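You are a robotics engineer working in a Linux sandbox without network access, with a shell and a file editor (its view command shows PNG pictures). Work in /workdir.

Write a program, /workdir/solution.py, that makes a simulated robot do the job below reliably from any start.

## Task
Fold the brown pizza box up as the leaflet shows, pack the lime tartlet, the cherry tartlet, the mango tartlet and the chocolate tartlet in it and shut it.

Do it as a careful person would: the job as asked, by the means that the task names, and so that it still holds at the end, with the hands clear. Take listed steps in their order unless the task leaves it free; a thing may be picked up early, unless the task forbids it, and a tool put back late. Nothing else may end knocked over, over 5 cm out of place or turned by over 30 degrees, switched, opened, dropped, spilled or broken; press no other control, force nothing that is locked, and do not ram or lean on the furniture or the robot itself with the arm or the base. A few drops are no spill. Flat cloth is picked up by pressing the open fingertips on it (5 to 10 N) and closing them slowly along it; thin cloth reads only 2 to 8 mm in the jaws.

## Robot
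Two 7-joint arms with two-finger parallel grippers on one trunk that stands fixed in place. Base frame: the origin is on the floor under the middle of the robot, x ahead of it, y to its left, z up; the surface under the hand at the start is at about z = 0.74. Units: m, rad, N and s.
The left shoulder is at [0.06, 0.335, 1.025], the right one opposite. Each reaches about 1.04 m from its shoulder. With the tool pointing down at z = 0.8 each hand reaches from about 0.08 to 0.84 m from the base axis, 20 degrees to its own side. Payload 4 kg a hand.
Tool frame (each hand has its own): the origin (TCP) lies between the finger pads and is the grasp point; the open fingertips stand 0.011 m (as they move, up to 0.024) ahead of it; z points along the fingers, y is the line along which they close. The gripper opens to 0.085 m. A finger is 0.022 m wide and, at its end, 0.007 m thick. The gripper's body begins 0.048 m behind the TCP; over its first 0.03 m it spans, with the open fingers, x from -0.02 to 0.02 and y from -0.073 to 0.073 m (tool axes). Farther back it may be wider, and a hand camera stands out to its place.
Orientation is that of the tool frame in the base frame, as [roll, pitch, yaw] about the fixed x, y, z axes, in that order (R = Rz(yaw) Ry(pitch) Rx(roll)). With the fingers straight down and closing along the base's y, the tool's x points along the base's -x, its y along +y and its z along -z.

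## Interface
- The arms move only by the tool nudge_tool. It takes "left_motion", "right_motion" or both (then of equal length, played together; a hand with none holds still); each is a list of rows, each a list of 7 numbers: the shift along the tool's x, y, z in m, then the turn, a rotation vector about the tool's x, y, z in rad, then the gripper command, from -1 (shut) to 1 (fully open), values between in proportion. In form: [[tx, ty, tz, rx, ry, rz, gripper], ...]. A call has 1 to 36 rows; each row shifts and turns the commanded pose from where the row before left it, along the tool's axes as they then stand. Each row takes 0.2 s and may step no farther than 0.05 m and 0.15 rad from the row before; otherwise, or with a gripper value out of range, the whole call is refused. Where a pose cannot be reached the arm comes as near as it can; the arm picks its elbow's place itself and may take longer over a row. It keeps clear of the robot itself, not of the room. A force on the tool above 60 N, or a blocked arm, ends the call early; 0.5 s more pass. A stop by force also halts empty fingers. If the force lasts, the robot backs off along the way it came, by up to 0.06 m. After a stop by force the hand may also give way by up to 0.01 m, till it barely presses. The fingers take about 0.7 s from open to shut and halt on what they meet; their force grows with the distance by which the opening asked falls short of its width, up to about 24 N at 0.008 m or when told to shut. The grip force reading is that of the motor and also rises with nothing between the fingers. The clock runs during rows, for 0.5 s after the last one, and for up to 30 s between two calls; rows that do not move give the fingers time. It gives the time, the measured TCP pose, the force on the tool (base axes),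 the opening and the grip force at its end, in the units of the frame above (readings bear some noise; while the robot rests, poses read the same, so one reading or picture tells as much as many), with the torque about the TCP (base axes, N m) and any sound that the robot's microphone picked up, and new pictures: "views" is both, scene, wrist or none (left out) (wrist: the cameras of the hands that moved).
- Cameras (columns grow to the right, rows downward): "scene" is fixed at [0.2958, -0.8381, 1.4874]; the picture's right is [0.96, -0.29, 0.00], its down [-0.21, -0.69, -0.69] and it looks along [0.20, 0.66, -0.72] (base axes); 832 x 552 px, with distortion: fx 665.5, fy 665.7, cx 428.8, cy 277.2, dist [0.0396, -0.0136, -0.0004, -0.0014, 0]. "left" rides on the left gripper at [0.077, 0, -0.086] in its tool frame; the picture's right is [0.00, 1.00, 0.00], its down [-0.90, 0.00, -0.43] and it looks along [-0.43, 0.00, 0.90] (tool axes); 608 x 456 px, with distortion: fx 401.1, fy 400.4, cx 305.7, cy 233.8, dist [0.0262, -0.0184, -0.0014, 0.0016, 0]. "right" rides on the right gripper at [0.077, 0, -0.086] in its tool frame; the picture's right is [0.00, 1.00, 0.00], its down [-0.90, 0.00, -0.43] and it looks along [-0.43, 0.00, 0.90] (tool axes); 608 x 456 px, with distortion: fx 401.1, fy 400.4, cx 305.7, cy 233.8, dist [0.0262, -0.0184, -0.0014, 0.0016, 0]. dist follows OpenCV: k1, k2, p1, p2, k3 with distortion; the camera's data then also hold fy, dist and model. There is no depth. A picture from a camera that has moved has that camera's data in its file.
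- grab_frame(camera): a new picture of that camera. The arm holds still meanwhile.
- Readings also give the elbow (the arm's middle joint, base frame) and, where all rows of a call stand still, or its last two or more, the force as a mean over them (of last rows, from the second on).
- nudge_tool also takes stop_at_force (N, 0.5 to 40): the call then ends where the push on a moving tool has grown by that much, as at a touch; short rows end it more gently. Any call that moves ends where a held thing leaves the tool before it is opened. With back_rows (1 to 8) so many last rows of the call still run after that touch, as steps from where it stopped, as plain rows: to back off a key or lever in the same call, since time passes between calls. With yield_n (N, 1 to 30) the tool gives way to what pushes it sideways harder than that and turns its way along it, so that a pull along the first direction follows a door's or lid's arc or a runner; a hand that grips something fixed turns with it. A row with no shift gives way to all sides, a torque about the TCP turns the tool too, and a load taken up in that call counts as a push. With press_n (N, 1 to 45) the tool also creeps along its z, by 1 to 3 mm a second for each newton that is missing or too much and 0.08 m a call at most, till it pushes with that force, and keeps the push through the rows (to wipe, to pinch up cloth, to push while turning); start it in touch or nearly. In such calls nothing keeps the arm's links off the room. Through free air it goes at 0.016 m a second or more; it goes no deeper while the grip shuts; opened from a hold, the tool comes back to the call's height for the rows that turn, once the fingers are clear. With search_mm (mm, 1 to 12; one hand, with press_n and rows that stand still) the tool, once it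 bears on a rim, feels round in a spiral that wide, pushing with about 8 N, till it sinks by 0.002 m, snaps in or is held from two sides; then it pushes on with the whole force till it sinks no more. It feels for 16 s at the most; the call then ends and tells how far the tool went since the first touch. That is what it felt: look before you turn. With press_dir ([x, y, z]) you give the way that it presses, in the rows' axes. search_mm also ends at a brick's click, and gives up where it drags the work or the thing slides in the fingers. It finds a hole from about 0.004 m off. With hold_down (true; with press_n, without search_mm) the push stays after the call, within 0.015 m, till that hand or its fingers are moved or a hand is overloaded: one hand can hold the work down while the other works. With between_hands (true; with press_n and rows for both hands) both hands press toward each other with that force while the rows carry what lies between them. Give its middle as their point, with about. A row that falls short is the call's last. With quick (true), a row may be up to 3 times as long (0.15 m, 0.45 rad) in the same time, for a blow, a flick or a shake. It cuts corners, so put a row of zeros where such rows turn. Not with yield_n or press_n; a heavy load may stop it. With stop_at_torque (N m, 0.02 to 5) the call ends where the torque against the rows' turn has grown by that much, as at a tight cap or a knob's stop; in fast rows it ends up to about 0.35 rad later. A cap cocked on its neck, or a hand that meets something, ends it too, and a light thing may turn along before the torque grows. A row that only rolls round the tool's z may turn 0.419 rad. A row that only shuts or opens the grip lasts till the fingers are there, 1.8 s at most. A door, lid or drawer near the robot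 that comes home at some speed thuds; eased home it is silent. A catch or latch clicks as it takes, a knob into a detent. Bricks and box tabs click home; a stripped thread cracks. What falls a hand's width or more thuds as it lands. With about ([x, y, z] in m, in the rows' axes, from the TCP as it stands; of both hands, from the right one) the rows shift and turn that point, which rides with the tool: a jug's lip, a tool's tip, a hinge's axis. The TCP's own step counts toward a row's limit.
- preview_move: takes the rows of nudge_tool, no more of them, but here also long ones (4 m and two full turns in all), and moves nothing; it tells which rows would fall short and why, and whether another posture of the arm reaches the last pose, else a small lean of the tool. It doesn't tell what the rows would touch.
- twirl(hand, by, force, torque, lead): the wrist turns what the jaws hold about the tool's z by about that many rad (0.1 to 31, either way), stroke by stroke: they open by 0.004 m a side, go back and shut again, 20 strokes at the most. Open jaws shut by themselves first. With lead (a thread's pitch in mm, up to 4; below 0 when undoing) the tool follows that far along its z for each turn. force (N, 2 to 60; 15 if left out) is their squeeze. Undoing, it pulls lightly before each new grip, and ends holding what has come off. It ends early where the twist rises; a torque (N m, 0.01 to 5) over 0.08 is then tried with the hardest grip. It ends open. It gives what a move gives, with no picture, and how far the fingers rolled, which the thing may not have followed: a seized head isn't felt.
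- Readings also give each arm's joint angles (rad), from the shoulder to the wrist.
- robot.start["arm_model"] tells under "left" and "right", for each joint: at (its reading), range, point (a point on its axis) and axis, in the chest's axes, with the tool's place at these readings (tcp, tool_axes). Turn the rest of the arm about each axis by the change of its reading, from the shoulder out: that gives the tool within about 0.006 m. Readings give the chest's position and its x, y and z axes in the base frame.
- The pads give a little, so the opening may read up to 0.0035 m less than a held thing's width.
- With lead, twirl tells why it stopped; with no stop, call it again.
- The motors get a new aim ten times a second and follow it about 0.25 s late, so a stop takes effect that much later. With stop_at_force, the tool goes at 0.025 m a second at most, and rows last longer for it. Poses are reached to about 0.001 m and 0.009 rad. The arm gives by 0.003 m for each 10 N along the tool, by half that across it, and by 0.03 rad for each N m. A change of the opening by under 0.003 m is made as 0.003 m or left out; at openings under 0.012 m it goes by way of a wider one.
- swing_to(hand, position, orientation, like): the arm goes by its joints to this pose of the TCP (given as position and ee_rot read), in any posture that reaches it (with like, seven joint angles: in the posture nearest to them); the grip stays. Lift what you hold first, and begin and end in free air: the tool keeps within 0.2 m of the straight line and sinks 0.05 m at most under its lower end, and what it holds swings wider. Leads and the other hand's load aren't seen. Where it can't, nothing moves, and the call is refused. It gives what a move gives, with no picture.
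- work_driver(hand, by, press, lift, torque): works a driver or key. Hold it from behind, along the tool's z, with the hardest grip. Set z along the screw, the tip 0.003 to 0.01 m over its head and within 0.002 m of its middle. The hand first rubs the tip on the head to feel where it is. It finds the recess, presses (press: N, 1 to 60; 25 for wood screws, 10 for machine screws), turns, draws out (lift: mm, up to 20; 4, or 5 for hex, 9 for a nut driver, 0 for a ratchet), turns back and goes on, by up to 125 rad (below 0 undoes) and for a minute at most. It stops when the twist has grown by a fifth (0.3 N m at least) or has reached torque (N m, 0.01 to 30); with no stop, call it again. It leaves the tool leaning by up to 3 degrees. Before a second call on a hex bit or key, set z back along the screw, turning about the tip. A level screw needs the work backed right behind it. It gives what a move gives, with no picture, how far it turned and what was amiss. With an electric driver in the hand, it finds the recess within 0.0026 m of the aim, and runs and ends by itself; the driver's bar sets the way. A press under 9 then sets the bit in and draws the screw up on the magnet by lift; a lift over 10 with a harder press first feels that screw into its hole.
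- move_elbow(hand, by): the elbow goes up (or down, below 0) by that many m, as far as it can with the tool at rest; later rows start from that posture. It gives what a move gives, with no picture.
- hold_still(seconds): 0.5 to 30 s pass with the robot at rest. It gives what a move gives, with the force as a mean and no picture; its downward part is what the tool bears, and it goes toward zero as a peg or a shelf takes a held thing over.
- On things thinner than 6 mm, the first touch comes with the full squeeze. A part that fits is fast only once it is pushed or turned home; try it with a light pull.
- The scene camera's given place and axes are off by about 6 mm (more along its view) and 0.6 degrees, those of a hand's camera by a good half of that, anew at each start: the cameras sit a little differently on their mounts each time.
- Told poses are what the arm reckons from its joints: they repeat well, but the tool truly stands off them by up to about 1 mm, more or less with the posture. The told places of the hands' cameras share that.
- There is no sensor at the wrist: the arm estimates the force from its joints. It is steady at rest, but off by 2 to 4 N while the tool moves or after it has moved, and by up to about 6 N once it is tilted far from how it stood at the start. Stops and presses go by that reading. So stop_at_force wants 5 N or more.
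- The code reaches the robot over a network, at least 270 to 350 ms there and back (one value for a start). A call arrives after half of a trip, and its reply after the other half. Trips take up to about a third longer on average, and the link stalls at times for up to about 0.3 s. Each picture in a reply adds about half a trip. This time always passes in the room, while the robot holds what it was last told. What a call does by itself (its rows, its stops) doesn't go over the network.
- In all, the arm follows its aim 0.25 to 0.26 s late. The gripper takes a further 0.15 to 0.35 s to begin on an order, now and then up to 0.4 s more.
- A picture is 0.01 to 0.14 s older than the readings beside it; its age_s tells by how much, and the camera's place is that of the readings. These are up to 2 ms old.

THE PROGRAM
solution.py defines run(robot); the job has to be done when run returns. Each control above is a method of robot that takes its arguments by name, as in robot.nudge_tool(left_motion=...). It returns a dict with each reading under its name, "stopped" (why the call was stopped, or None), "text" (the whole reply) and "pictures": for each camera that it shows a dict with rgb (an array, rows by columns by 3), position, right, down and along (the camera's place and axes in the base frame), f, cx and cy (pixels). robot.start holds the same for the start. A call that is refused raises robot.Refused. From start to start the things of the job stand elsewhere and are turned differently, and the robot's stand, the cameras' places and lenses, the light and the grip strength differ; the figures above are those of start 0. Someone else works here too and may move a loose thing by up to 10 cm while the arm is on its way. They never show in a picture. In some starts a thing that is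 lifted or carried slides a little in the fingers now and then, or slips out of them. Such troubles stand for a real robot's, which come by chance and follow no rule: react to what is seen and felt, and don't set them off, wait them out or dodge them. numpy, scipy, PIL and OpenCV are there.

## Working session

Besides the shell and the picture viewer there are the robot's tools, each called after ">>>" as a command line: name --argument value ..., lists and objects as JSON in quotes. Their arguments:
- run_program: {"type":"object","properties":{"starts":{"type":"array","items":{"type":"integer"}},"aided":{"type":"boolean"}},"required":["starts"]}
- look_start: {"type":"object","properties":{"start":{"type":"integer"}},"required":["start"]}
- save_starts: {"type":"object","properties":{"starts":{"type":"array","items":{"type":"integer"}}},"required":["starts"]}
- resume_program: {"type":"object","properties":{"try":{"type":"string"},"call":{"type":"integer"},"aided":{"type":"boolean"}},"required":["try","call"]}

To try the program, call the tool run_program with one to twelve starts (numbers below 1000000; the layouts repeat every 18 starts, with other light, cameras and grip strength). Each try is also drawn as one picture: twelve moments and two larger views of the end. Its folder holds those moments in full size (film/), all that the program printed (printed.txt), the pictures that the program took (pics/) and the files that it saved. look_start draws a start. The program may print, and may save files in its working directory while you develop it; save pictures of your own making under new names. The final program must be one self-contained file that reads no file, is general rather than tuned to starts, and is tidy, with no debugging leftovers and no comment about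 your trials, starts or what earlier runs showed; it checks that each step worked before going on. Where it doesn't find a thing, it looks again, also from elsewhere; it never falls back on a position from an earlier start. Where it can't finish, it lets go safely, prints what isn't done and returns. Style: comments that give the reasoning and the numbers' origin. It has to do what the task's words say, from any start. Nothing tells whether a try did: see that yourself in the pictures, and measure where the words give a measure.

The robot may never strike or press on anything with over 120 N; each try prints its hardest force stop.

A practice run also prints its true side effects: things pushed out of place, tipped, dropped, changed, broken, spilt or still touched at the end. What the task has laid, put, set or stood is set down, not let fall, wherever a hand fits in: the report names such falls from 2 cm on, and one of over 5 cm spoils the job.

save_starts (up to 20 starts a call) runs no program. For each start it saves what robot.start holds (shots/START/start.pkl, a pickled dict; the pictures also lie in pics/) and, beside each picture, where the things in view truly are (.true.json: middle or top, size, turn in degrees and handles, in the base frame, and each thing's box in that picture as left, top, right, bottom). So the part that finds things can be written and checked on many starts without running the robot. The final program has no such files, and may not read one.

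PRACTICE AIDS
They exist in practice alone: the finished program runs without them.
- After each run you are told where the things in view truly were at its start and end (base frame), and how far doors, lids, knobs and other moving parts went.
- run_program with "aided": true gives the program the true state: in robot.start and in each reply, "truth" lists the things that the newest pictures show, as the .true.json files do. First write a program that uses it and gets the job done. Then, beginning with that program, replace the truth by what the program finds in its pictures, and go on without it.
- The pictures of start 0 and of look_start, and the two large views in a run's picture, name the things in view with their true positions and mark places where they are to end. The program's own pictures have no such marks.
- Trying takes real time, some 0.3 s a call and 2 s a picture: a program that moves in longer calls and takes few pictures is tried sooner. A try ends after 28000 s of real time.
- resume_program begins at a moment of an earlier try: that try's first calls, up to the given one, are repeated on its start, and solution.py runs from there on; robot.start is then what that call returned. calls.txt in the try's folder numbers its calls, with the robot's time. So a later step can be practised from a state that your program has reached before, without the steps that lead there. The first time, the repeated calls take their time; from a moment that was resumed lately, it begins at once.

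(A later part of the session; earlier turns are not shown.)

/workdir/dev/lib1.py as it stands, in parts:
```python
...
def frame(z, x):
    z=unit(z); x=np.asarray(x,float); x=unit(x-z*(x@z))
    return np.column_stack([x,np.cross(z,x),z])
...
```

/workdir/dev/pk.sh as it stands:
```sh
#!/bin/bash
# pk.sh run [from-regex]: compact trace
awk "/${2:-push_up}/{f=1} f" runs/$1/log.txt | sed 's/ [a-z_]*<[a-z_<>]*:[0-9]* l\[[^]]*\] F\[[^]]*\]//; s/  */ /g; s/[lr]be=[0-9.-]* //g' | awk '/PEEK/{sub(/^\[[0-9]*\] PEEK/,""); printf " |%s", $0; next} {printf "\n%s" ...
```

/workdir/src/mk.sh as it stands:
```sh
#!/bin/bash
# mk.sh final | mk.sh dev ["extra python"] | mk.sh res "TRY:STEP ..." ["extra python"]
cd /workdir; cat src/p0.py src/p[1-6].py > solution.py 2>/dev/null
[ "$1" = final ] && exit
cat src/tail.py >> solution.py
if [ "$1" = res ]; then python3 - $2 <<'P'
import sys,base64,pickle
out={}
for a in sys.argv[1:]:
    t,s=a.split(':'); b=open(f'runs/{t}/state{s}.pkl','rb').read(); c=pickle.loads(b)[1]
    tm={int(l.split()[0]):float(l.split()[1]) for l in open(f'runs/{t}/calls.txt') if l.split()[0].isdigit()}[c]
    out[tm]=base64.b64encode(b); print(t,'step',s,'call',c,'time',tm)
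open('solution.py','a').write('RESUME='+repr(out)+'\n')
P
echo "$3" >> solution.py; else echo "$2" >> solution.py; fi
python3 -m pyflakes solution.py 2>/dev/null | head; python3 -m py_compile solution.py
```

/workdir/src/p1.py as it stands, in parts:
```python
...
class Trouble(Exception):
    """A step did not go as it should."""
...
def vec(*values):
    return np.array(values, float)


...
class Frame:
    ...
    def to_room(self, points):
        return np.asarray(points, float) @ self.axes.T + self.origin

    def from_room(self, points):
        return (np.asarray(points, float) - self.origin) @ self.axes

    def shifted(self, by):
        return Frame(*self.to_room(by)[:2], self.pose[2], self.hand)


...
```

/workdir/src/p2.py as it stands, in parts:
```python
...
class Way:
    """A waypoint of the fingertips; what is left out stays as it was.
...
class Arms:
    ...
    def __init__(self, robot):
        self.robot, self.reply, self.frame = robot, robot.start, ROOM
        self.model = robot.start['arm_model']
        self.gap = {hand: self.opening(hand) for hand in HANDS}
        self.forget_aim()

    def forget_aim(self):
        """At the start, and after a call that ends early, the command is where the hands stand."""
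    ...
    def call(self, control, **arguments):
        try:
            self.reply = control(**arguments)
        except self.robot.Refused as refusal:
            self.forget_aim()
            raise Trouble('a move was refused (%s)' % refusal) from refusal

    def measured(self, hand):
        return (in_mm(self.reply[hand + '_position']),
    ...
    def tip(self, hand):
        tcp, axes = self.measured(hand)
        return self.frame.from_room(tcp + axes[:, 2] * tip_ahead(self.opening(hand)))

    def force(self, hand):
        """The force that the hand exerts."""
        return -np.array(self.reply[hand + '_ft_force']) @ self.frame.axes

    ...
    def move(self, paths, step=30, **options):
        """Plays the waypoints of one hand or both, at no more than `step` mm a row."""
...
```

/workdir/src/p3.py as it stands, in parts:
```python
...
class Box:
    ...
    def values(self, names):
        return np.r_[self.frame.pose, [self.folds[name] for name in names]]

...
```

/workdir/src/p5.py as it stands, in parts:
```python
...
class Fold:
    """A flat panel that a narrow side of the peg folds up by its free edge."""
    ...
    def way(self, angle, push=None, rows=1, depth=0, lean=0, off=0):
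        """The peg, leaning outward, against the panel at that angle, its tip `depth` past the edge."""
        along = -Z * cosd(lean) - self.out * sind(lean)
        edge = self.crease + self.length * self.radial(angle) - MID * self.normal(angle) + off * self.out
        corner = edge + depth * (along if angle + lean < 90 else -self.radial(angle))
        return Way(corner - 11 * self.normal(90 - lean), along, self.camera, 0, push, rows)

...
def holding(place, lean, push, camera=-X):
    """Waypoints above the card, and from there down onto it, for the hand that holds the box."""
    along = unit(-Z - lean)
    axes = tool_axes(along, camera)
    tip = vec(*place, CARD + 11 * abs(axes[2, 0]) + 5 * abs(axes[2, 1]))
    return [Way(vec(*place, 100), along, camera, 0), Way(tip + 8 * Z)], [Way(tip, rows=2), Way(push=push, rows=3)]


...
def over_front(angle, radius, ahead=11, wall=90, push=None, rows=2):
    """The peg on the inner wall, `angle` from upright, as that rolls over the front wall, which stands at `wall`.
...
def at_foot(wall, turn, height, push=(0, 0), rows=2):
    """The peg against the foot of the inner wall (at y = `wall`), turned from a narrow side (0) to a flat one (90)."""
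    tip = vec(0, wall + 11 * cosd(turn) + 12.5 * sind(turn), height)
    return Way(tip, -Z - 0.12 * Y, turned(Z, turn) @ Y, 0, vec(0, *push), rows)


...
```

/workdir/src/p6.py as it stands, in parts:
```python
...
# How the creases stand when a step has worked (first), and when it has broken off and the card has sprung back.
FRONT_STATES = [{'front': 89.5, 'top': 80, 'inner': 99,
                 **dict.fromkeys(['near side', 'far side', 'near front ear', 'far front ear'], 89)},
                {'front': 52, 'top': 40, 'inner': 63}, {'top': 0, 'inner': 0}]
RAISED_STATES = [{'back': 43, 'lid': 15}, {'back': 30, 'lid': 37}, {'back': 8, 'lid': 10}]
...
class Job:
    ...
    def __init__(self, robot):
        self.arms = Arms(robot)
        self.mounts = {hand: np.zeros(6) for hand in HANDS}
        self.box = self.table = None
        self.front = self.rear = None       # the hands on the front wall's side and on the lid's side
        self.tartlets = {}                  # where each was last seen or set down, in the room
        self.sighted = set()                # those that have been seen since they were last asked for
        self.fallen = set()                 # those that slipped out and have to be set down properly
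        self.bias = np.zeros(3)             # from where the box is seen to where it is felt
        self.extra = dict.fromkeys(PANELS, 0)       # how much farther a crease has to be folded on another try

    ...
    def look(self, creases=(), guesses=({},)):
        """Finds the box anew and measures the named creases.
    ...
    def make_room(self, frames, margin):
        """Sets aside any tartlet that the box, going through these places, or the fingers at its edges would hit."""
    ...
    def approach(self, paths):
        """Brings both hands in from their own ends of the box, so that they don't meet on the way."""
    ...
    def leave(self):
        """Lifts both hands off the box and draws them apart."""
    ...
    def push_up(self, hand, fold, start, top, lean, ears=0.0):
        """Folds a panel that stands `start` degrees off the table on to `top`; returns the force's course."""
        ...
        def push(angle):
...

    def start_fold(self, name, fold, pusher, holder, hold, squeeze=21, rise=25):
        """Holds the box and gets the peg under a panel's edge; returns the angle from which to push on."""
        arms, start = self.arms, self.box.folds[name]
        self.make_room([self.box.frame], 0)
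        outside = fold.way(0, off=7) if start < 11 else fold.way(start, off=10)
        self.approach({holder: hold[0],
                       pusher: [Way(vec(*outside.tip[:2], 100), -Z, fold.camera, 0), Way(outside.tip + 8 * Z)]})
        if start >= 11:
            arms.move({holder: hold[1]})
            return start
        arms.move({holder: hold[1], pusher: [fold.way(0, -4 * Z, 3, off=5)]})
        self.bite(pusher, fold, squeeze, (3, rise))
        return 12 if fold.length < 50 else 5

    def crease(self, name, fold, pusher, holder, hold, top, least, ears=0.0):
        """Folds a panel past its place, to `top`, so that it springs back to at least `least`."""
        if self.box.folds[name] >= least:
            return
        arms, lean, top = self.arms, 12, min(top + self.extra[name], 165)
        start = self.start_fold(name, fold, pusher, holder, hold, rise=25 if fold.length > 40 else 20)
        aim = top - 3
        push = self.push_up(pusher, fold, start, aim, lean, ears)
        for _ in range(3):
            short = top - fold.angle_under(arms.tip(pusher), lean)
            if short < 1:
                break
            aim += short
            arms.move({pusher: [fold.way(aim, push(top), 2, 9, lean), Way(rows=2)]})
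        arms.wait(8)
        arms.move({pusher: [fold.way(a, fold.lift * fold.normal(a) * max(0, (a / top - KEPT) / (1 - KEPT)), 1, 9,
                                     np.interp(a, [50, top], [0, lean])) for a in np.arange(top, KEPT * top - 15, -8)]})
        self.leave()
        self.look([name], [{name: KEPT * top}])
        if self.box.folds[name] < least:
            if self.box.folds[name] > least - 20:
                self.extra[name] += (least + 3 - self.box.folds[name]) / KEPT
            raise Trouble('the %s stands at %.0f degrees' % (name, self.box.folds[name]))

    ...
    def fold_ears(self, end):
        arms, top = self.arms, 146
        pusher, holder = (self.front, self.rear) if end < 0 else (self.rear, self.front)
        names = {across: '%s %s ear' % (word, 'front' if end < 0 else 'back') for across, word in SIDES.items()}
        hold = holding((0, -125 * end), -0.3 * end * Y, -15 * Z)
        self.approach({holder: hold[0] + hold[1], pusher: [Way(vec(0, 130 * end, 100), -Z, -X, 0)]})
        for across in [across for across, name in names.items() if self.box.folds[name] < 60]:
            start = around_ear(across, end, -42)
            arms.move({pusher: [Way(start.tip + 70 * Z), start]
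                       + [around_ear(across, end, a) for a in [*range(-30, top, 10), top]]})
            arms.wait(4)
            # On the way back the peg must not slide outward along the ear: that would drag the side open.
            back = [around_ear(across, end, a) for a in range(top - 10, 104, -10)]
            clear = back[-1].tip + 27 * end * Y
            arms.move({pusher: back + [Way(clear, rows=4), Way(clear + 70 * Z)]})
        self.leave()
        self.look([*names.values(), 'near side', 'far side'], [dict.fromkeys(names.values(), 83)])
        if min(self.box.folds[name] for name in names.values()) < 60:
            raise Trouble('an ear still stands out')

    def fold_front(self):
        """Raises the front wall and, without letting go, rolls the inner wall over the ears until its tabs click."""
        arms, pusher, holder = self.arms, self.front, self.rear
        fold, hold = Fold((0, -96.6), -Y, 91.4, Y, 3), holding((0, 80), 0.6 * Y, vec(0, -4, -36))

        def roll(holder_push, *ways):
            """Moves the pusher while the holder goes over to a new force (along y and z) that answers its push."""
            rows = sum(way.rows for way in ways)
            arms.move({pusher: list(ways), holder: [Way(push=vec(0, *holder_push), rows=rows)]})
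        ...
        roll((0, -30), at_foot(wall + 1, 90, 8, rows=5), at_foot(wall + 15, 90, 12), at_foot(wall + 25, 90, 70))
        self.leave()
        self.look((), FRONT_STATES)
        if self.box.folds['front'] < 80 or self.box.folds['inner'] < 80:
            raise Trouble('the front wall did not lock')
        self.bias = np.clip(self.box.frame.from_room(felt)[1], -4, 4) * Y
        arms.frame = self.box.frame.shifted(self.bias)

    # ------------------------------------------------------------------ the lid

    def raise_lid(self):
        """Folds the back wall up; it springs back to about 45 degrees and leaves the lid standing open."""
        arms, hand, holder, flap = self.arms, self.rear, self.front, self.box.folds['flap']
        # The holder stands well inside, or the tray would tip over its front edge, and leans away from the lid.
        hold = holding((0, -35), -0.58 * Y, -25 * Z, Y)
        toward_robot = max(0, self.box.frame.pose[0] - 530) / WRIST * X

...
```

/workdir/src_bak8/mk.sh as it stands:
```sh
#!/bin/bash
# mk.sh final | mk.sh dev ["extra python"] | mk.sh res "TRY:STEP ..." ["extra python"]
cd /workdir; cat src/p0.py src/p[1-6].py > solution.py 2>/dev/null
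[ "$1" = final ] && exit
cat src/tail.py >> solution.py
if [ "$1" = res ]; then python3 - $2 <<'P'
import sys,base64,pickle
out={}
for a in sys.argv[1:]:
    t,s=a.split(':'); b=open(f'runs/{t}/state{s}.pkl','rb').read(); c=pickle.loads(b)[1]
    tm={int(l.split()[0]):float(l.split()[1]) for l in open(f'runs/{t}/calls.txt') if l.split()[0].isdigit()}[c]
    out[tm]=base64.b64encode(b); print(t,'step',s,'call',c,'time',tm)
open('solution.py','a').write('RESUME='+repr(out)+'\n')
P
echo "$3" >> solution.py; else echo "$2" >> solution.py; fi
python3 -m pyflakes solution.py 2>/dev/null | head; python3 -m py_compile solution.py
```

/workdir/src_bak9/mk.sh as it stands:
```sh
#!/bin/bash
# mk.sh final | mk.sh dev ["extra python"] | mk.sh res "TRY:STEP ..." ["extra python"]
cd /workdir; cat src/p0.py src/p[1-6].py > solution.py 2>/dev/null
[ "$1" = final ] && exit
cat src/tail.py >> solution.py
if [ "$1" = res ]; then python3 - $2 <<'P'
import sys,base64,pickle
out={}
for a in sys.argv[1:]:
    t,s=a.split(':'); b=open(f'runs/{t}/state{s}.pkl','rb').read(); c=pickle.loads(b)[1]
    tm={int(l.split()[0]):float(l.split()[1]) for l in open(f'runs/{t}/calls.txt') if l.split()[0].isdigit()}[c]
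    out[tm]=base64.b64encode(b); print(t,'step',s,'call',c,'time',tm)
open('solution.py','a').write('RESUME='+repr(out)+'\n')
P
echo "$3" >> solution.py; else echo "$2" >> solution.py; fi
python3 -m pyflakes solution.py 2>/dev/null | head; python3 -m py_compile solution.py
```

```bash
cd /workdir; dev/pk.sh $(ls runs | tail -1) EXP
```

```text
[54] 191s approach<EXP:1045 l[ -0.1 124.3 119.9] F[0.4 1.4 0.4] r[ -0.5 -130.8 120.1] F[ 0.3 -1.8 -1.1]
[55] 193s approach<EXP:1046 l[ 0. 124.7 3.2] F[ 0.4 2.8 -11.4] r[ -0.7 -130.1 100.5] F[ 0.7 -0.8 -1.8]
[56] 196s EXP<run:1510 l[ 0. 124.7 3.1] F[ 0.5 2.8 -11.9] r[-129.1 -109.3 10. ] F[ 0.4 0.7 -0.9]
[57] 197s EXP<run:1512 l[ 0. 124.7 3.1] F[ 0.5 2.9 -12. ] r[-106.5 -137.6 10.5] F[ 1.6 -1. -0.8] | [-30, -20, -10, 0] ls=86.9 [ 1.4 -0.7]
[59] 199s EXP<run:1512 l[ 0. 124.7 3.1] F[ 0.5 3.1 -12.2] r[ -93.4 -138.1 10.5] F[ 2. 0.3 -0.8] | [10, 20] lfe=14.5 ls=86.9 [ 1.4 -0.7]
[61] 201s EXP<run:1512 l[ 0. 124.7 3.1] F[ 0.5 3.1 -12. ] r[ -79.7 -135. 9.9] F[ 1.9 0.8 -0.2] | [30, 40] lfe=34.6 ls=87.1 [ 1.4 -0.7]
[63] 202s EXP<run:1512 l[ 0. 124.7 3.1] F[ 0.1 2.7 -12.1] r[ -68.2 -124.4 9.7] F[ 2.6 0.6 -1.3] | [50, 60] lfe=59.5 ls=87.1 [ 1.4 -0.7]
[65] 204s EXP<run:1512 l[ 0. 124.7 3.1] F[ 0.4 2.9 -11.6] r[ -63.3 -111.1 10. ] F[ 0.9 1.2 -0.7] | [70, 80] lfe=82.5 ls=86.5 [ 1.4 -0.7]
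[67] 206s EXP<run:1512 l[ 0. 124.7 3.1] F[ 0.5 2.8 -11.8] r[ -63.2 -100.5 9.5] F[ 0.7 0.6 -0.4] | [90, 100] lfe=106.5 ls=85.8 [ 1.4 -0.7]
[69] 207s EXP<run:1512 l[ 0. 124.7 3.1] F[ 0.2 2.9 -11.8] r[-61.9 -92. 10.2] F[ 1.2 1.2 -0.9] | [110, 120] lfe=123.7 ls=85.2 [ 1.4 -0.7]
[71] 209s EXP<run:1512 l[ 0. 124.7 3.1] F[ 0.3 3. -11.9] r[-62.3 -74.5 9.9] F[ 0.7 0.7 -0.3] | [130, 140, 146] lfe=147.9 ls=84.6 [ 1.4 -0.7]
[73] 214s EXP<run:1513 l[ 0. 124.7 3.1] F[ 0.4 3.1 -12. ] r[-62.4 -74.5 9.9] F[ 0.7 0.3 -0.5]
[74] 215s EXP<run:1515 l[ 0. 124.7 3.1] F[ 0.4 2.9 -12.2] r[-61.3 -88.8 10. ] F[ 1.5 -2. -0.6] | [136, 126] lfe=127.4 ls=83.2 [ 1.4 -0.7]
[76] 216s EXP<run:1515 l[ 0. 124.7 3.1] F[ 0.2 2.8 -11.7] r[-64.1 -98.4 10.4] F[-0.2 -0.7 0.5] | [116, 106] lfe=111.9 ls=82.5 [ 1.4 -0.7]
[78] 219s EXP<run:1517 l[ 0. 124.7 3.1] F[ 0.5 2.8 -12. ] r[ -64. -125.6 80. ] F[ 0.5 -1. -0.5] | end lfe=85.4 [ 1.4 -0.7]
[80] 223s EXP<run:1510 l[ 0. 124.7 3.1] F[ 0.3 3.1 -11.7] r[ 127.7 -109.7 9.2] F[ 0.7 0.4 -0.9]
[81] 225s EXP<run:1512 l[ 0. 124.7 3.1] F[ 0.4 3. -11.9] r[ 104.4 -137.9 9.5] F[ 1.4 -1.3 0.2] | [-30, -20, -10, 0] rfe=4.0 rs=86.9 [ 1.4 -0.7]
[83] 226s EXP<run:1512 l[ 0. 124.7 3.1] F[ 0.3 2.9 -11.8] r[ 92.5 -138.4 8.9] F[ 0.3 -1.3 0.6] | [10, 20] rfe=19.7 rs=87.1 [ 1.4 -0.7]
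[85] 228s EXP<run:1512 l[ 0. 124.7 3.1] F[ 0.1 3. -11.6] r[ 78. -135.1 9.1] F[-0.3 0.2 0. ] | [30, 40] rfe=39.7 rs=87.1 [ 1.4 -0.7]
[87] 230s EXP<run:1512 l[ 0. 124.7 3.1] F[ 0.3 2.9 -11.8] r[ 67.1 -125.5 9.5] F[ 1.2 -0.1 0.5] | [50, 60] lfe=85.3 rfe=61.1 rs=86.5 [ 1.4 -0.7]
[89] 232s EXP<run:1512 l[ 0. 124.7 3.1] F[ 0.2 2.8 -11.7] r[ 61.7 -111.6 9. ] F[-0.2 2. 0.6] | [70, 80] lfe=85.3 rfe=82.8 rs=86.0 [ 1.4 -0.7]
[91] 233s EXP<run:1512 l[ 0. 124.7 3.1] F[ 0.4 2.9 -11.7] r[ 62. -101. 9.3] F[0.9 1.7 0.2] | [90, 100] lfe=85.3 rfe=103.0 rs=85.1 [ 1.4 -0.7]
[93] 235s EXP<run:1512 l[ 0. 124.7 3.1] F[ 0.3 2.9 -11.9] r[ 60.5 -92.1 9. ] F[ 2.7 0.4 -0.7] | [110, 120] lfe=85.3 rfe=118.9 rs=83.9 [ 1.4 -0.7]
[95] 238s EXP<run:1512 l[ 0. 124.8 3.1] F[ 0.3 3. -12. ] r[ 61.4 -75.6 9.6] F[2.1 0.8 0.3] | [130, 140, 146] lfe=85.3 rfe=140.3 rs=81.8 [ 1.4 -0.7]
[97] 242s EXP<run:1513 l[ 0. 124.8 3.1] F[ 0.4 2.6 -11.8] r[ 61.5 -75.6 9.8] F[1.9 1.1 0.1]
[98] 243s EXP<run:1515 l[ 0. 124.8 3.1] F[ 0.2 2.8 -11.6] r[ 60.3 -89.6 9.9] F[ 2. -0.1 -0.4] | [136, 126] lfe=85.3 rfe=121.9 rs=81.6 [ 1.4 -0.7]
[100] 245s EXP<run:1515 l[ 0. 124.8 3.1] F[ 0.3 2.6 -11.8] r[ 63.2 -99.4 9.2] F[ 1.3 -0.5 -0.6] | [116, 106] lfe=85.3 rfe=106.3 rs=81.5 [ 1.4 -0.7]
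[102] 248s EXP<run:1517 l[ 0. 124.8 3.1] F[ 0.2 2.9 -11.8] r[ 63. -125.8 79.4] F[ 0.8 -0.5 -0.5] | end rfe=81.2 [ 1.4 -0.7]
```

```bash
cd /workdir; sed -i 's/arms, top = self.arms, 146/arms, top = self.arms, 149/' src/p6.py; src/mk.sh res "075_start46:6" "STOP=7; TRIES=1
def EXP(job,first):
    log([k for k in job.arms.reply]); peek(job,'start','right'); return True"
```

```text
075_start46 step 6 call 73 time 270.9
```

>>> resume_program --try "075_start46" --call 73 --aided true

```text
start 46: the program ran to its end; ended at 339 s after 22 calls; force stops 0; side effects: none; picture: runs/080_start46/film.png
truly, at the start (base frame, m): brown pizza box middle [0.609, -0.036, 0.741], turned 21.0 degrees; lime tartlet middle [0.637, 0.361, 0.755], turned 104.0 degrees; brown pizza box inside top [0.608, -0.035, 0.743], turned 21.0 degrees; cherry tartlet middle [0.55, -0.292, 0.755], turned -65.0 degrees; mango tartlet middle [0.816, 0.283, 0.755], turned -19.0 degrees; chocolate tartlet middle [0.654, -0.352, 0.755], turned 143.0 degrees; brown pizza box lid middle [0.526, 0.18, 0.741], turned to 0.0 degrees (shut 90.0, open 0.0); brown pizza box lid flap middle [0.488, 0.281, 0.741], turned to 0.0 degrees (shut 90.0, open 0.0); brown pizza box left front ear middle [0.546, -0.189, 0.741], turned to 0.0 degrees (shut 90.0, open 0.0); brown pizza box left lid wing middle [0.428, 0.145, 0.741], turned to 0.0 degrees (shut 90.0, open 0.0); brown pizza box right lid wing middle [0.622, 0.219, 0.741], turned to 0.0 degrees (shut 90.0, open 0.0); brown pizza box inner wall middle [0.669, -0.193, 0.741], turned to 0.0 degrees (shut 90.0, open 0.0); brown pizza box wall top middle [0.66, -0.17, 0.741], turned to 0.0 degrees (shut 90.0, open 0.0); brown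 pizza box front wall middle [0.651, -0.147, 0.741], turned to -0.0 degrees (shut 90.0, open 0.0); brown pizza box back wall middle [0.567, 0.074, 0.741], turned to -0.0 degrees (shut 90.0, open 0.0); brown pizza box left back ear middle [0.461, 0.033, 0.741], turned to 0.0 degrees (shut 90.0, open 0.0)
truly, at the end (base frame, m): brown pizza box middle [0.527, -0.055, 0.741], turned -2.0 degrees; lime tartlet middle [0.637, 0.361, 0.755], turned 104.0 degrees; brown pizza box inside top [0.527, -0.053, 0.743], turned -2.0 degrees; mango tartlet middle [0.816, 0.283, 0.755], turned -19.0 degrees; chocolate tartlet middle [0.654, -0.352, 0.755], turned 143.0 degrees; brown pizza box wall top middle [0.524, -0.149, 0.785], turned to 81.9 degrees (shut 90.0, open 0.0); brown pizza box inner wall middle [0.524, -0.145, 0.764], turned to 97.0 degrees (shut 90.0, open 0.0); brown pizza box front wall middle [0.523, -0.152, 0.763], turned to 89.4 degrees (shut 90.0, open 0.0); brown pizza box lid middle [0.534, 0.176, 0.742], turned to -0.5 degrees (shut 90.0, open 0.0); brown pizza box left side middle [0.435, -0.052, 0.763], turned to 88.7 degrees (shut 90.0, open 0.0); brown pizza box right side middle [0.619, -0.058, 0.763], turned to 88.7 degrees (shut 90.0, open 0.0); brown pizza box lid flap middle [0.538, 0.284, 0.742], turned to 0.0 degrees (shut 90.0, open 0.0); brown pizza box left lid wing middle [0.431, 0.182, 0.742], turned to 0.2 degrees (shut 90.0, open 0.0); brown pizza box right lid wing middle [0.638, 0.175, 0.742], turned to 0.2 degrees (shut 90.0, open 0.0); brown pizza box left back ear middle [0.462, 0.043, 0.763], turned to 83.6 degrees (shut 90.0, open 0.0); brown pizza box back wall middle [0.53, 0.063, 0.742], turned to 0.4 degrees (shut 90.0,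 open 0.0)
truly, parts that move: brown pizza box lid turns from 90 (shut) to 0 (open) degrees: 0 at the start, -0.5 to 0.1 on the way, -0.5 at the end; brown pizza box lid flap turns from 90 (shut) to 0 (open) degrees: 0 at the start, 0 to 0 on the way, 0 at the end; brown pizza box left front ear turns from 90 (shut) to 0 (open) degrees: 0 at the start, -12.8 to 105.2 on the way, 89.5 at the end; brown pizza box left lid wing turns from 90 (shut) to 0 (open) degrees: 0 at the start, 0 to 0.2 on the way, 0.2 at the end; brown pizza box right lid wing turns from 90 (shut) to 0 (open) degrees: 0 at the start, 0 to 0.2 on the way, 0.2 at the end; brown pizza box inner wall turns from 90 (shut) to 0 (open) degrees: 0 at the start, 0 to 124.4 on the way, 97 at the end; brown pizza box wall top turns from 90 (shut) to 0 (open) degrees: 0 at the start, 0 to 82.5 on the way, 81.9 at the end; brown pizza box front wall turns from 90 (shut) to 0 (open) degrees: -0 at the start, -0.1 to 94.8 on the way, 89.4 at the end
[95] finished
```

```bash
cd /workdir; head -2 runs/$(ls runs | tail -1)/log.txt | cut -c1-700;  dev/pk.sh $(ls runs | tail -1)
```

```text
[73] ['stopped', 'text', 'time_s', 'left_position', 'left_ee_rot', 'left_ft_force', 'left_moment', 'left_finger_gap', 'left_grip_force', 'left_joint angles', 'left_elbow', 'right_position', 'right_ee_rot', 'right_ft_force', 'right_moment', 'right_finger_gap', 'right_grip_force', 'right_joint angles', 'right_elbow', "left joints allow a turn about the tool's z of", "right joints allow a turn about the tool's z of", 'chest position', 'chest axes', 'truth', 'pictures', 'arm_model']
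[74]   PEEK start lfe=54.6 ls=85.4 rfe=72.6 rs=83.6 [ 1.1 -0.6]

[84] 305s r[ -0.3 -97.9 83.4] F[ 1. 2.2 -1.6]
[85] 308s r[ -0.3 -56.9 78.4] F[ 0.4 1.9 -4.2]
[86] 312s r[ -0.3 -48.2 45.2] F[ 3.2 0.1 -13.6]
[87] 314s r[ 0.3 -49.9 29.2] F[ 2.9 -3.2 -16.3]
[88] 316s r[ 0.8 -57. 17.9] F[ 1.7 -7.2 -16.9]
[89] 318s r[ -1.6 -64.7 5.1] F[ 0.8 -23.6 3.2]
[90] 321s r[ -1.7 -80.2 5.4] F[ 0.9 -26.2 2. ]
[91] 325s r[ -5.6 -79.9 10.4] F[ 7. -12.6 -0.6]
[92] 329s r[ -2.9 -80.4 3.3] F[ 3.7 -10.9 -35.2] heard: click, click
[93] 332s r[ 0.1 -54.2 68.6] F[ 1.8 -0.5 0.1]
[94] 335s r[ 0.9 -102.5 108.6] F[ 2. -2.6 -0.6]
[95] 339s r[ 522.4 -115. 229.3] F[ 1.5 1. -0.3]
[95] refine 0.98 [524.8 -55.1 -2. ] {}
[95] LOOK box[524.8 -55.1 -2. ] err[-2.2 -0.1] yaw-2.0 bias0.0 | fw=89.4 iw=97.0 lfe=89.5 ls=88.7 rfe=89.5 rs=88.7 wt=81.9
[95] END 6 339s box[524.8 -55.1 -2. ] err[-2.2 -0.1] yaw-2.0 front=89.5/89.4
[95] finished
```

```bash
cd /workdir; python3 - <<'E'
p=open('src/p6.py').read()
a=p.index('    def fold_front(self):'); b=p.index('    # ------------------------------------------------------------------ the lid')
new='''    def roll(self, holder_push, *ways):
        """Moves the front hand while the rear one goes over to a new force (y, z) that answers its push."""
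        rows = sum(way.rows for way in ways)
        self.arms.move({self.front: list(ways), self.rear: [Way(push=vec(0, *holder_push), rows=rows)]})

    def raise_front(self):
        """Raises the front wall and bends its inner wall over until that is level, with the peg on top."""
        hold = holding((0, 80), 0.6 * Y, vec(0, -4, -36))
        if self.curled:
            # A wall that has sprung back curled is pushed up by its outer corner, and the peg rides over that.
            self.make_room([self.box.frame], 0)
            self.approach({self.rear: hold[0] + hold[1],
                           self.front: [Way(vec(0, -205, 100), -Z, Y, 0), Way(vec(0, -205, 6))]})
            self.push_up(self.front, Fold((0, -96.6), -Y, 47, Y, 5), 12, 88, 0)
            self.roll((-3, -38), *[Way(vec(0, y, z), push=vec(0, *push), rows=4) for y, z, push in
                                   ((-107, 47, (5, -2)), (-98, 49, (5, -9)), (-70, 45, (3, -8)), (-45, 42, (2, -6)))])
            return
        fold = Fold((0, -96.6), -Y, 91.4, Y, 3)
        self.push_up(self.front, fold, self.start_fold('front', fold, self.front, self.rear, hold, 13, 44), 97, 0)
        # Pushed against its stop, the front wall levers the ears inward, where the inner wall would land on them.
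        # So the fingertip slides onto the free edge, draws the wall back by 6 degrees, and presses straight down.
        self.roll((-3, -38), over_front(25, 36, -11), over_front(35, 37, -11), over_front(46, 41, -11, 92),
                  over_front(48, 41.6, 3, 92, (2, -3), 5))
        self.curled = True
        self.roll((0, -38), over_front(48, 41.6, 3, 86, (-1, -6), 4), Way(rows=2),
                  *[over_front(angle, 41.6, 3, 86, (-1, -6)) for angle in (58, 68, 78, 88)])

    def fold_front(self):
        """Rolls the front wall over the ears, without letting go, until its two tabs click into the floor."""
        arms, hand, roll = self.arms, self.front, self.roll
        if arms.clicks >= 2 and self.box.folds['inner'] > 80:
            self.box.folds.update(FRONT_STATES[0])
            return
        self.raise_front()
        roll((0, -38), over_front(100, 33, wall=88), over_front(110, 33), over_front(120, 34), over_front(130, 35))
        # The holder bears down harder as the tabs scrape over the floor, which takes up to 27 N.
        roll((5, -46), over_front(140, 36), over_front(148, 37), over_front(155, 38))
        roll((12, -50), over_front(160, 38, push=(-14, -1)), over_front(165, 38, push=(-22, 0), rows=3))
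        roll((18, -50), over_front(170, 38, push=(-27, 1), rows=3), over_front(175, 38, push=(-30, 2), rows=3),
             over_front(180, 38, push=(-30, 0), rows=4))
        # Now the inner wall lies against the ears, which tells where the box is more exactly than the cameras.
        wall = arms.tip(hand)[1] - 11
        if wall < -100 or arms.force(hand)[1] > -12:
            raise Trouble('the front wall has slipped from under the finger')
        felt = arms.frame.to_room((0, wall + 89.8, 0))
        # Turned to a flat side, the fingers widen above the wall and press its top, which drives the tabs home.
        roll((7, -40), at_foot(wall, 0, 12, (-14, 2), 4),
             *[at_foot(wall, turn, 12, (-14, 0)) for turn in range(15, 91, 15)])
        roll((6, -36), at_foot(wall, 90, 6, (-13, -12), 4), at_foot(wall, 90, 5, (-13, -36), 8), Way(rows=2))
        roll((0, -30), at_foot(wall + 1, 90, 8, rows=5), at_foot(wall + 15, 90, 12), at_foot(wall + 25, 90, 70))
        self.leave()
        self.look((), FRONT_STATES)
        if arms.clicks < 2 or self.box.folds['inner'] < 80:
            raise Trouble('the front wall did not lock')
        self.bias = np.clip(self.box.frame.from_room(felt)[1], -4, 4) * Y
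        arms.frame = self.box.frame.shifted(self.bias)

'''
p=p[:a]+new+p[b:]
p=p.replace('''                {'front': 52, 'top': 40, 'inner': 63}, {'top': 0, 'inner': 0}]''','''                {'front': 52, 'top': 40, 'inner': 63}, {'front': 16, 'top': 22, 'inner': 44}, {'top': 0, 'inner': 0}]''')
p=p.replace("'top': 80, 'inner': 99,","'top': 85, 'inner': 94,")
p=p.replace('''        self.bias = np.zeros(3) ''','''        self.curled = False                 # whether the front wall's inner wall has been bent over
        self.bias = np.zeros(3) ''')
p=p.replace('''if self.box.folds[name] < 60]:''','''if self.box.folds[name] < 68]:''').replace("for name in names.values()) < 60:","for name in names.values()) < 68:")
open('src/p6.py','w').write(p)
p=open('src/p2.py').read()
p=p.replace('''        self.forget_aim()

    def forget_aim''','''        self.clicks = 0     # how many the microphone has picked up
        self.forget_aim()

    def forget_aim''')
p=p.replace('''% refusal) from refusal
''','''% refusal) from refusal
        self.clicks += sum(line.count('click') for line in self.reply['text'].splitlines() if 'heard' in line)
''')
open('src/p2.py','w').write(p)
E
src/mk.sh res "075_start32:6" "STOP=7; TRIES=6
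BREAK=[1,2,3,4]
_roll=Job.roll
def roll(self,hp,*ways):
    _roll(self,hp,*ways); f=sys._getframe(1); z=self.arms.tip(self.front)
    stage={(-3,-38):1 if not self.curled else 0,(0,-38):2 if z[2]>38 else 3,(18,-50):4}.get(hp,0)
    peek(self,f'stage{stage}','scene')
    if BREAK and stage==BREAK[0]: BREAK.pop(0); raise Trouble('test %d'%stage)
Job.roll=roll
"
```

```text
075_start32 step 6 call 67 time 261.7
```

>>> resume_program --try "075_start32" --call 67 --aided true

```text
start 32: the program ran to its end; ended at 417 s after 53 calls; force stops 0; side effects: pie box is still touched; pie box inner is still touched; picture: runs/081_start32/film.png
truly, at the start (base frame, m): brown pizza box middle [0.636, -0.062, 0.741], turned 31.0 degrees; lime tartlet middle [0.49, 0.384, 0.755], turned -75.0 degrees; brown pizza box inside top [0.635, -0.06, 0.743], turned 31.0 degrees; cherry tartlet middle [0.669, -0.346, 0.755], turned 83.0 degrees; mango tartlet middle [0.739, 0.329, 0.755], turned 162.0 degrees; chocolate tartlet middle [0.815, -0.337, 0.755], turned 76.0 degrees; brown pizza box left side middle [0.538, -0.119, 0.741], turned to 0.0 degrees (shut 90.0, open 0.0); brown pizza box left front ear middle [0.599, -0.223, 0.741], turned to 0.0 degrees (shut 90.0, open 0.0); brown pizza box right lid wing middle [0.606, 0.193, 0.741], turned to 0.0 degrees (shut 90.0, open 0.0); brown pizza box lid flap middle [0.463, 0.231, 0.741], turned to 0.0 degrees (shut 90.0, open 0.0); brown pizza box lid middle [0.518, 0.137, 0.741], turned to 0.0 degrees (shut 90.0, open 0.0); brown pizza box left back ear middle [0.478, -0.018, 0.741], turned to 0.0 degrees (shut 90.0, open 0.0); brown pizza box front wall middle [0.696, -0.164, 0.741], turned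 to -0.0 degrees (shut 90.0, open 0.0); brown pizza box wall top middle [0.708, -0.185, 0.741], turned to 0.0 degrees (shut 90.0, open 0.0); brown pizza box inner wall middle [0.721, -0.206, 0.741], turned to 0.0 degrees (shut 90.0, open 0.0); brown pizza box right back ear middle [0.673, 0.097, 0.741], turned to 0.0 degrees (shut 90.0, open 0.0)
truly, at the end (base frame, m): brown pizza box middle [0.526, -0.046, 0.741], turned -2.0 degrees; lime tartlet middle [0.49, 0.384, 0.755], turned -75.0 degrees; brown pizza box inside top [0.526, -0.044, 0.743], turned -2.0 degrees; cherry tartlet middle [0.669, -0.346, 0.755], turned 83.0 degrees; mango tartlet middle [0.739, 0.329, 0.755], turned 162.0 degrees; chocolate tartlet middle [0.815, -0.337, 0.755], turned 76.0 degrees; brown pizza box wall top middle [0.524, -0.123, 0.78], turned to 93.7 degrees (shut 90.0, open 0.0); brown pizza box inner wall middle [0.524, -0.107, 0.762], turned to 25.1 degrees (shut 90.0, open 0.0); brown pizza box back wall middle [0.53, 0.072, 0.742], turned to 0.7 degrees (shut 90.0, open 0.0); brown pizza box front wall middle [0.524, -0.134, 0.762], turned to 112.4 degrees (shut 90.0, open 0.0); brown pizza box left back ear middle [0.447, 0.052, 0.772], turned to 84.7 degrees (shut 90.0, open 0.0); brown pizza box right back ear middle [0.612, 0.048, 0.772], turned to 82.4 degrees (shut 90.0, open 0.0); brown pizza box left front ear middle [0.425, -0.11, 0.762], turned to 170.4 degrees (shut 90.0, open 0.0); brown pizza box right front ear middle [0.624, -0.116, 0.762], turned to 170.4 degrees (shut 90.0, open 0.0); brown pizza box left side middle [0.423, -0.043, 0.76], turned to 57.3 degrees (shut 90.0, open 0.0); brown pizza box right side middle [0.629, -0.049, 0.76], turned to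 57.3 degrees (shut 90.0, open 0.0)
truly, parts that move: brown pizza box left side turns from 90 (shut) to 0 (open) degrees: 0 at the start, 0 to 85 on the way, 57.3 at the end; brown pizza box left front ear turns from 90 (shut) to 0 (open) degrees: 0 at the start, 0 to 170.4 on the way, 170.4 at the end; brown pizza box right lid wing turns from 90 (shut) to 0 (open) degrees: 0 at the start, 0 to 0 on the way, 0 at the end; brown pizza box lid flap turns from 90 (shut) to 0 (open) degrees: 0 at the start, 0 to 0 on the way, 0 at the end; brown pizza box lid turns from 90 (shut) to 0 (open) degrees: 0 at the start, -0.2 to 0.1 on the way, 0 at the end; brown pizza box left back ear turns from 90 (shut) to 0 (open) degrees: 0 at the start, 0 to 84.8 on the way, 84.7 at the end; brown pizza box front wall turns from 90 (shut) to 0 (open) degrees: -0 at the start, -0 to 118.6 on the way, 112.4 at the end; brown pizza box wall top turns from 90 (shut) to 0 (open) degrees: 0 at the start, 0 to 93.7 on the way, 93.7 at the end
[79]   trouble: test 1
[86]   trouble: the edge is not where it was seen
[93]   trouble: the edge is not where it was seen
[100]   trouble: the edge is not where it was seen
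[111]   trouble: test 2
[120]   trouble: test 3
[120] FAILED 6 lock the front wall
```

```bash
cd /workdir; dev/pk.sh $(ls runs | tail -1) | grep -v refine
```

```text
[77] 296s r[ -0.1 -97.2 83.1] F[-0.1 2. -4.2]
[78] 299s r[ -0.4 -56.7 79. ] F[-0.6 2.3 -4.8] | stage1 fw=91.5 iw=11.5 lfe=103.8 ls=84.0 rfe=96.3 rs=79.0 wt=33.7 [2.1 0.7]
[79] trouble: test 1
[80] 302s r[ -0.1 -56.4 129.6] F[-0.1 0.3 -0.8]
[81] 306s r[ 522.5 -119.1 229.7] F[0. 0.2 0.2]
[82] 308s r[ 521.3 -116.8 279.8] F[-0.8 1. -1. ]
[82] LOOK box[524.6 -55.2 -2.6] err[-1.4 0.8] yaw-2.0 front=6.9/50.2 bias0.0 | fw=50.2 lfe=85.4 ls=83.9 rfe=78.1 rs=79.0 wt=13.5
[83] 313s r[ -0.5 -206.2 120.3] F[-0.5 0.1 -1.9]
[84] 315s r[ -0.1 -205.7 7.6] F[-0.7 -0.8 -0.9]
[85] 317s r[ -0.9 -204.9 -0.1] F[ 0.2 0.6 -4.8]
[86] 320s r[ -1.2 -189. 0. ] F[-0.2 2.7 -2.2]
[86] trouble: the edge is not where it was seen
[87] 322s r[ -1. -190.3 130.2] F[-0.4 -0. -1. ]
[88] 326s r[ 522.1 -116.8 229.2] F[-1.7 -0.3 0.5]
[89] 329s r[ 520.6 -117. 279.7] F[-0.7 -0.4 -0.3]
[89] LOOK box[523.6 -54.9 -2.6] err[-2.4 0.1] yaw-2.0 front=-10.1/49.9 bias0.0 | fw=49.9 lfe=85.3 ls=83.9 rfe=78.0 rs=79.0 wt=13.5
[90] 334s r[ -0.3 -205.8 120.3] F[-0.9 -1.4 -0.1]
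[91] 336s r[ -0.9 -206. 7.8] F[ 0. -0.3 -1.9]
[92] 337s r[ -1.2 -204.4 0. ] F[-0.9 -0.7 -4.6]
[93] 340s r[ -1.2 -189.6 0. ] F[-1.3 1.9 -2.7]
[93] trouble: the edge is not where it was seen
[94] 342s r[ -1.9 -191.2 130.7] F[-0.9 -0.8 -0.1]
[95] 346s r[ 521.1 -116.5 229.4] F[-0.3 0.7 0. ]
[96] 349s r[ 520.3 -116.5 279.8] F[-2.6 1.3 0.2]
[96] LOOK box[522.9 -54.6 -2.7] err[-2.1 0.4] yaw-2.0 front=-4.2/49.8 bias0.0 | fw=49.8 lfe=85.2 ls=83.9 rfe=78.0 rs=79.0 wt=13.5
[97] 354s r[ -0.7 -206.2 120.5] F[-1.4 0.7 0.5]
[98] 356s r[ -0.9 -206.5 7.5] F[-1.8 0.3 -0.4]
[99] 358s r[ -1.3 -204.6 0. ] F[-0.2 0.5 -2.6]
[100] 360s r[ -1.3 -189.7 0. ] F[-1.6 1.2 -3.3]
[100] trouble: the edge is not where it was seen
[101] 363s r[ -1.5 -191.2 130.3] F[-1.6 -1.3 -0.2]
[102] 366s r[ 520.2 -116.5 229.9] F[-1.8 -0.4 -1.3]
[103] 369s r[ 519.9 -115.9 279.8] F[-0.9 0.1 -1.6]
[103] LOOK box[522.5 -53.6 -2.6] err[-1.5 0.4] yaw-2.0 front=57.6/49.7 bias0.0 | fw=49.7 lfe=85.2 ls=83.9 rfe=77.9 rs=79.0 wt=13.5
[104] 374s r[ -0.7 -167.5 119.7] F[-1.2 -1.3 -2.3]
[105] 376s r[ -0.9 -167.6 85.7] F[-1.2 -0.7 -0.2]
[106] 378s r[ -1.2 -167.6 86.1] F[-1.2 -0.6 -0.2]
[107] 382s r[ -0.3 -97.1 83.5] F[-1. 0.8 -2.8]
[108] 385s r[ -1.4 -56.5 78.4] F[-2.4 1.9 -4.1] | stage1 fw=91.6 iw=10.8 lfe=102.2 ls=83.3 rfe=96.8 rs=78.9 wt=35.1 [ 1.5 -0.4]
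[110] 389s r[ -1.1 -47.9 49.5] F[-0.2 -1.2 -5.1] | stage2 fw=86.1 iw=38.7 lfe=90.2 ls=83.3 rfe=91.7 rs=81.9 wt=55.6 [ 1.5 -0.4]
[111] trouble: test 2
[112] 392s r[ -1.7 -47.9 129.5] F[-1.5 -0.7 -1.1]
[113] 396s r[ 519.6 -114.5 229.3] F[-0.6 -0.6 -0.2]
[113] LOOK box[522.3 -53.7 -2.5] err[-1.7 0.3] yaw-2.0 front=35.8/51.6 bias0.0 | fw=51.6 iw=16.7 lfe=85.4 ls=83.3 rfe=80.9 rs=82.0 wt=26.4
[114] 400s r[ -1.1 -205.5 120.6] F[-0.6 0.2 -2.2]
[115] 403s r[ -1. -205.3 6.3] F[-0.7 -0.3 -0.5]
[116] 410s r[ -0.6 -108.7 39.3] F[-1.4 3.6 -0.3]
[117] 414s r[ -3.4 -38.3 42. ] F[-1. -4.2 -2.1] | stage0 fw=116.2 iw=24.1 lfe=152.8 ls=51.5 rfe=152.6 rs=51.2 wt=44.4 [3.7 8.7]
[119] 416s r[ -0.7 -46.7 28.9] F[ 2.2 -5.2 -14.3] | stage3 fw=112.4 iw=25.3 lfe=170.4 ls=57.3 rfe=170.4 rs=57.2 wt=93.6 [3.7 7.7]
[120] trouble: test 3
[120] END 6 416s box[522.3 -53.7 -2.5] err[-3.7 -7.7] yaw-2.0 front=35.8/112.4
[120] FAILED 6 lock the front wall
```

```bash
cd /workdir; python3 - <<'E'
p=open('src/p6.py').read()
a=p.index('    def raise_front(self):'); b=p.index('    def fold_front(self):')
new='''    def raise_front(self):
        """Raises the front wall and bends its inner wall over until that is level, with the peg on top."""
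        # A wall that has sprung back from an earlier try is curled, so it is pushed along the arc of its chord.
        top, curl = self.box.folds['top'], self.box.folds['top'] + self.box.folds['inner']
        chord = vec(42.9, 6.9, 41.6) @ np.exp(1j * np.radians([0, top, curl]))
        fold, lead = Fold((0, -96.6), -Y, abs(chord), Y, 275 / abs(chord)), np.angle(chord, deg=True)
        hold = holding((0, 80), 0.6 * Y, vec(0, -4, -36))
        start = self.start_fold(fold, self.box.folds['front'] + lead, self.front, self.rear, hold, 13, 44)
        self.push_up(self.front, fold, start, 97 + 0.8 * lead, 0)
        # Pushed against its stop, the front wall levers the ears inward, where the inner wall would land on them.
        # So the fingertip slides onto the free edge, draws the wall back by 6 degrees, and presses straight down.
        first = np.clip(curl + 15, 48, 98)
        self.roll((-3, -38), *[over_front(angle, 36, -11) for angle in (25, 35) if angle > curl + 10],
                  over_front(first - 2, 41, -11, 92), over_front(first, 41.6, 3, 92, (2, -3), 5))
        self.roll((0, -38), over_front(first, 41.6, 3, 86, (-1, -6), 4),
                  *[over_front(angle, 41.6, 3, 86, (-1, -6)) for angle in np.arange(first, 92, 10)])

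'''
p=p[:a]+new+p[b:]
p=p.replace('''        self.curled = False                 # whether the front wall's inner wall has been bent over
''','')
p=p.replace('''    def start_fold(self, name, fold, pusher, holder, hold, squeeze=21, rise=25):
        """Holds the box and gets the peg under a panel's edge; returns the angle from which to push on."""
        arms, start = self.arms, self.box.folds[name]
''','''    def start_fold(self, fold, start, pusher, holder, hold, squeeze, rise):
        """Holds the box and gets the peg under the edge of a panel; returns the angle from which to push on."""
        arms = self.arms
''')
p=p.replace("start = self.start_fold(name, fold, pusher, holder, hold, rise=25 if fold.length > 40 else 20)","start = self.start_fold(fold, self.box.folds[name], pusher, holder, hold, 21, 25 if fold.length > 40 else 20)")
p=p.replace('''                {'front': 52, 'top': 40, 'inner': 63}, {'front': 16, 'top': 22, 'inner': 44}, {'top': 0, 'inner': 0}]''','''                *[{'front': 50, 'top': top, 'inner': inner} for top, inner in ((0, 0), (20, 5), (27, 23), (33, 42),
                                                                               (42, 58))]]''')
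open('src/p6.py','w').write(p)
E
ls runs/081_start32/pics | grep right.png | tr '\n' ' '; cat dev/v.py | head -40; grep -n "mounts" runs/075_start32/log.txt | head -1; cat dev/t10.py | head -30
```

```text
095_right.png 111_right.png 112_right.png 119_right.png 120_right.png 127_right.png 128_right.png 135_right.png 136_right.png 147_right.png import sys,json,time,glob
sys.path.insert(0,'/workdir/dev')
exec(''.join(open(f'/workdir/src/p{i}.py').read() for i in (1,2,3)))
from PIL import Image
np.set_printoptions(precision=1,suppress=True,linewidth=170)
def load(p,mount=None):
    c=json.load(open(p[:-4]+'.json')); c['rgb']=np.array(Image.open(p).convert('RGB')); return Picture(c,np.zeros(6) if mount is None else mount)
def draw(p,box,reach=4):
    im=np.array(p.data['rgb']).copy(); im[~p.clear]//=2
    pts=rim(box)[0]; index,face,normal,found=match_edges(p,box,reach); px=p.project(pts[face,index]); e=found-np.sum(px*normal,1)
    for q,n,d in zip(px,normal,e):
        c=(255,0,0) if not abs(d)<2 else (0,0,255)
        cv2.circle(im,tuple(np.rint(q*16).astype(int)),20,c,-1,cv2.LINE_AA,4)
        if np.isfinite(d): cv2.line(im,tuple(np.rint(q*16).astype(int)),tuple(np.rint((q+n*d*10)*16).astype(int)),(255,255,255),1,cv2.LINE_AA,4)
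    return im
def sheet(ims,cols,out,sc=1):
    while len(ims)%cols: ims.append(np.zeros_like(ims[0]))
    im=np.vstack([np.hstack(ims[i:i+cols]) for i in range(0,len(ims),cols)]); Image.fromarray(cv2.resize(im,None,fx=sc,fy=sc,interpolation=cv2.INTER_AREA)).save(out)
def true_pose(T):
    # panel centres along the box's axis give the yaw more finely than the rounded figure
    c=in_mm(T['box']['centre']); yaw=T['box']['yaw']
    if 'lid flap' in T and 'inner wall' in T and abs(T['lid flap']['now'])<1 and abs(T['inner wall']['now'])<1:
        d=in_mm(T['lid flap']['pivot'])-in_mm(T['inner wall']['pivot']); yaw=np.degrees(np.arctan2(-d[0],d[1]))
    return vec(c[0],c[1],(yaw+90)%180-90)
import sys,pickle; sys.path.insert(0,'/workdir/dev'); from v import *
d='runs/072_start27'; _,c,st,_=pickle.load(open(f'{d}/state12.pkl','rb')); pose,hand,folds=st['box']; ims=[]
for n in('223','224'):
    P=[load(f'{d}/pics/{n}_{h}.png',st['mounts'][h]) for h in HANDS]
    b=climb(P,Box(Frame(*pose,hand),folds))[0]; print(b.frame.pose); b,sh=refine(P,b); print(b.frame.pose,sh); ims+=[draw(p,b) for p in P]
    b2,sh=refine(P,b,['back','lid']); print(b2.values(['back','lid']),sh)
sheet(ims,2,'/tmp/m.png',0.9)
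```

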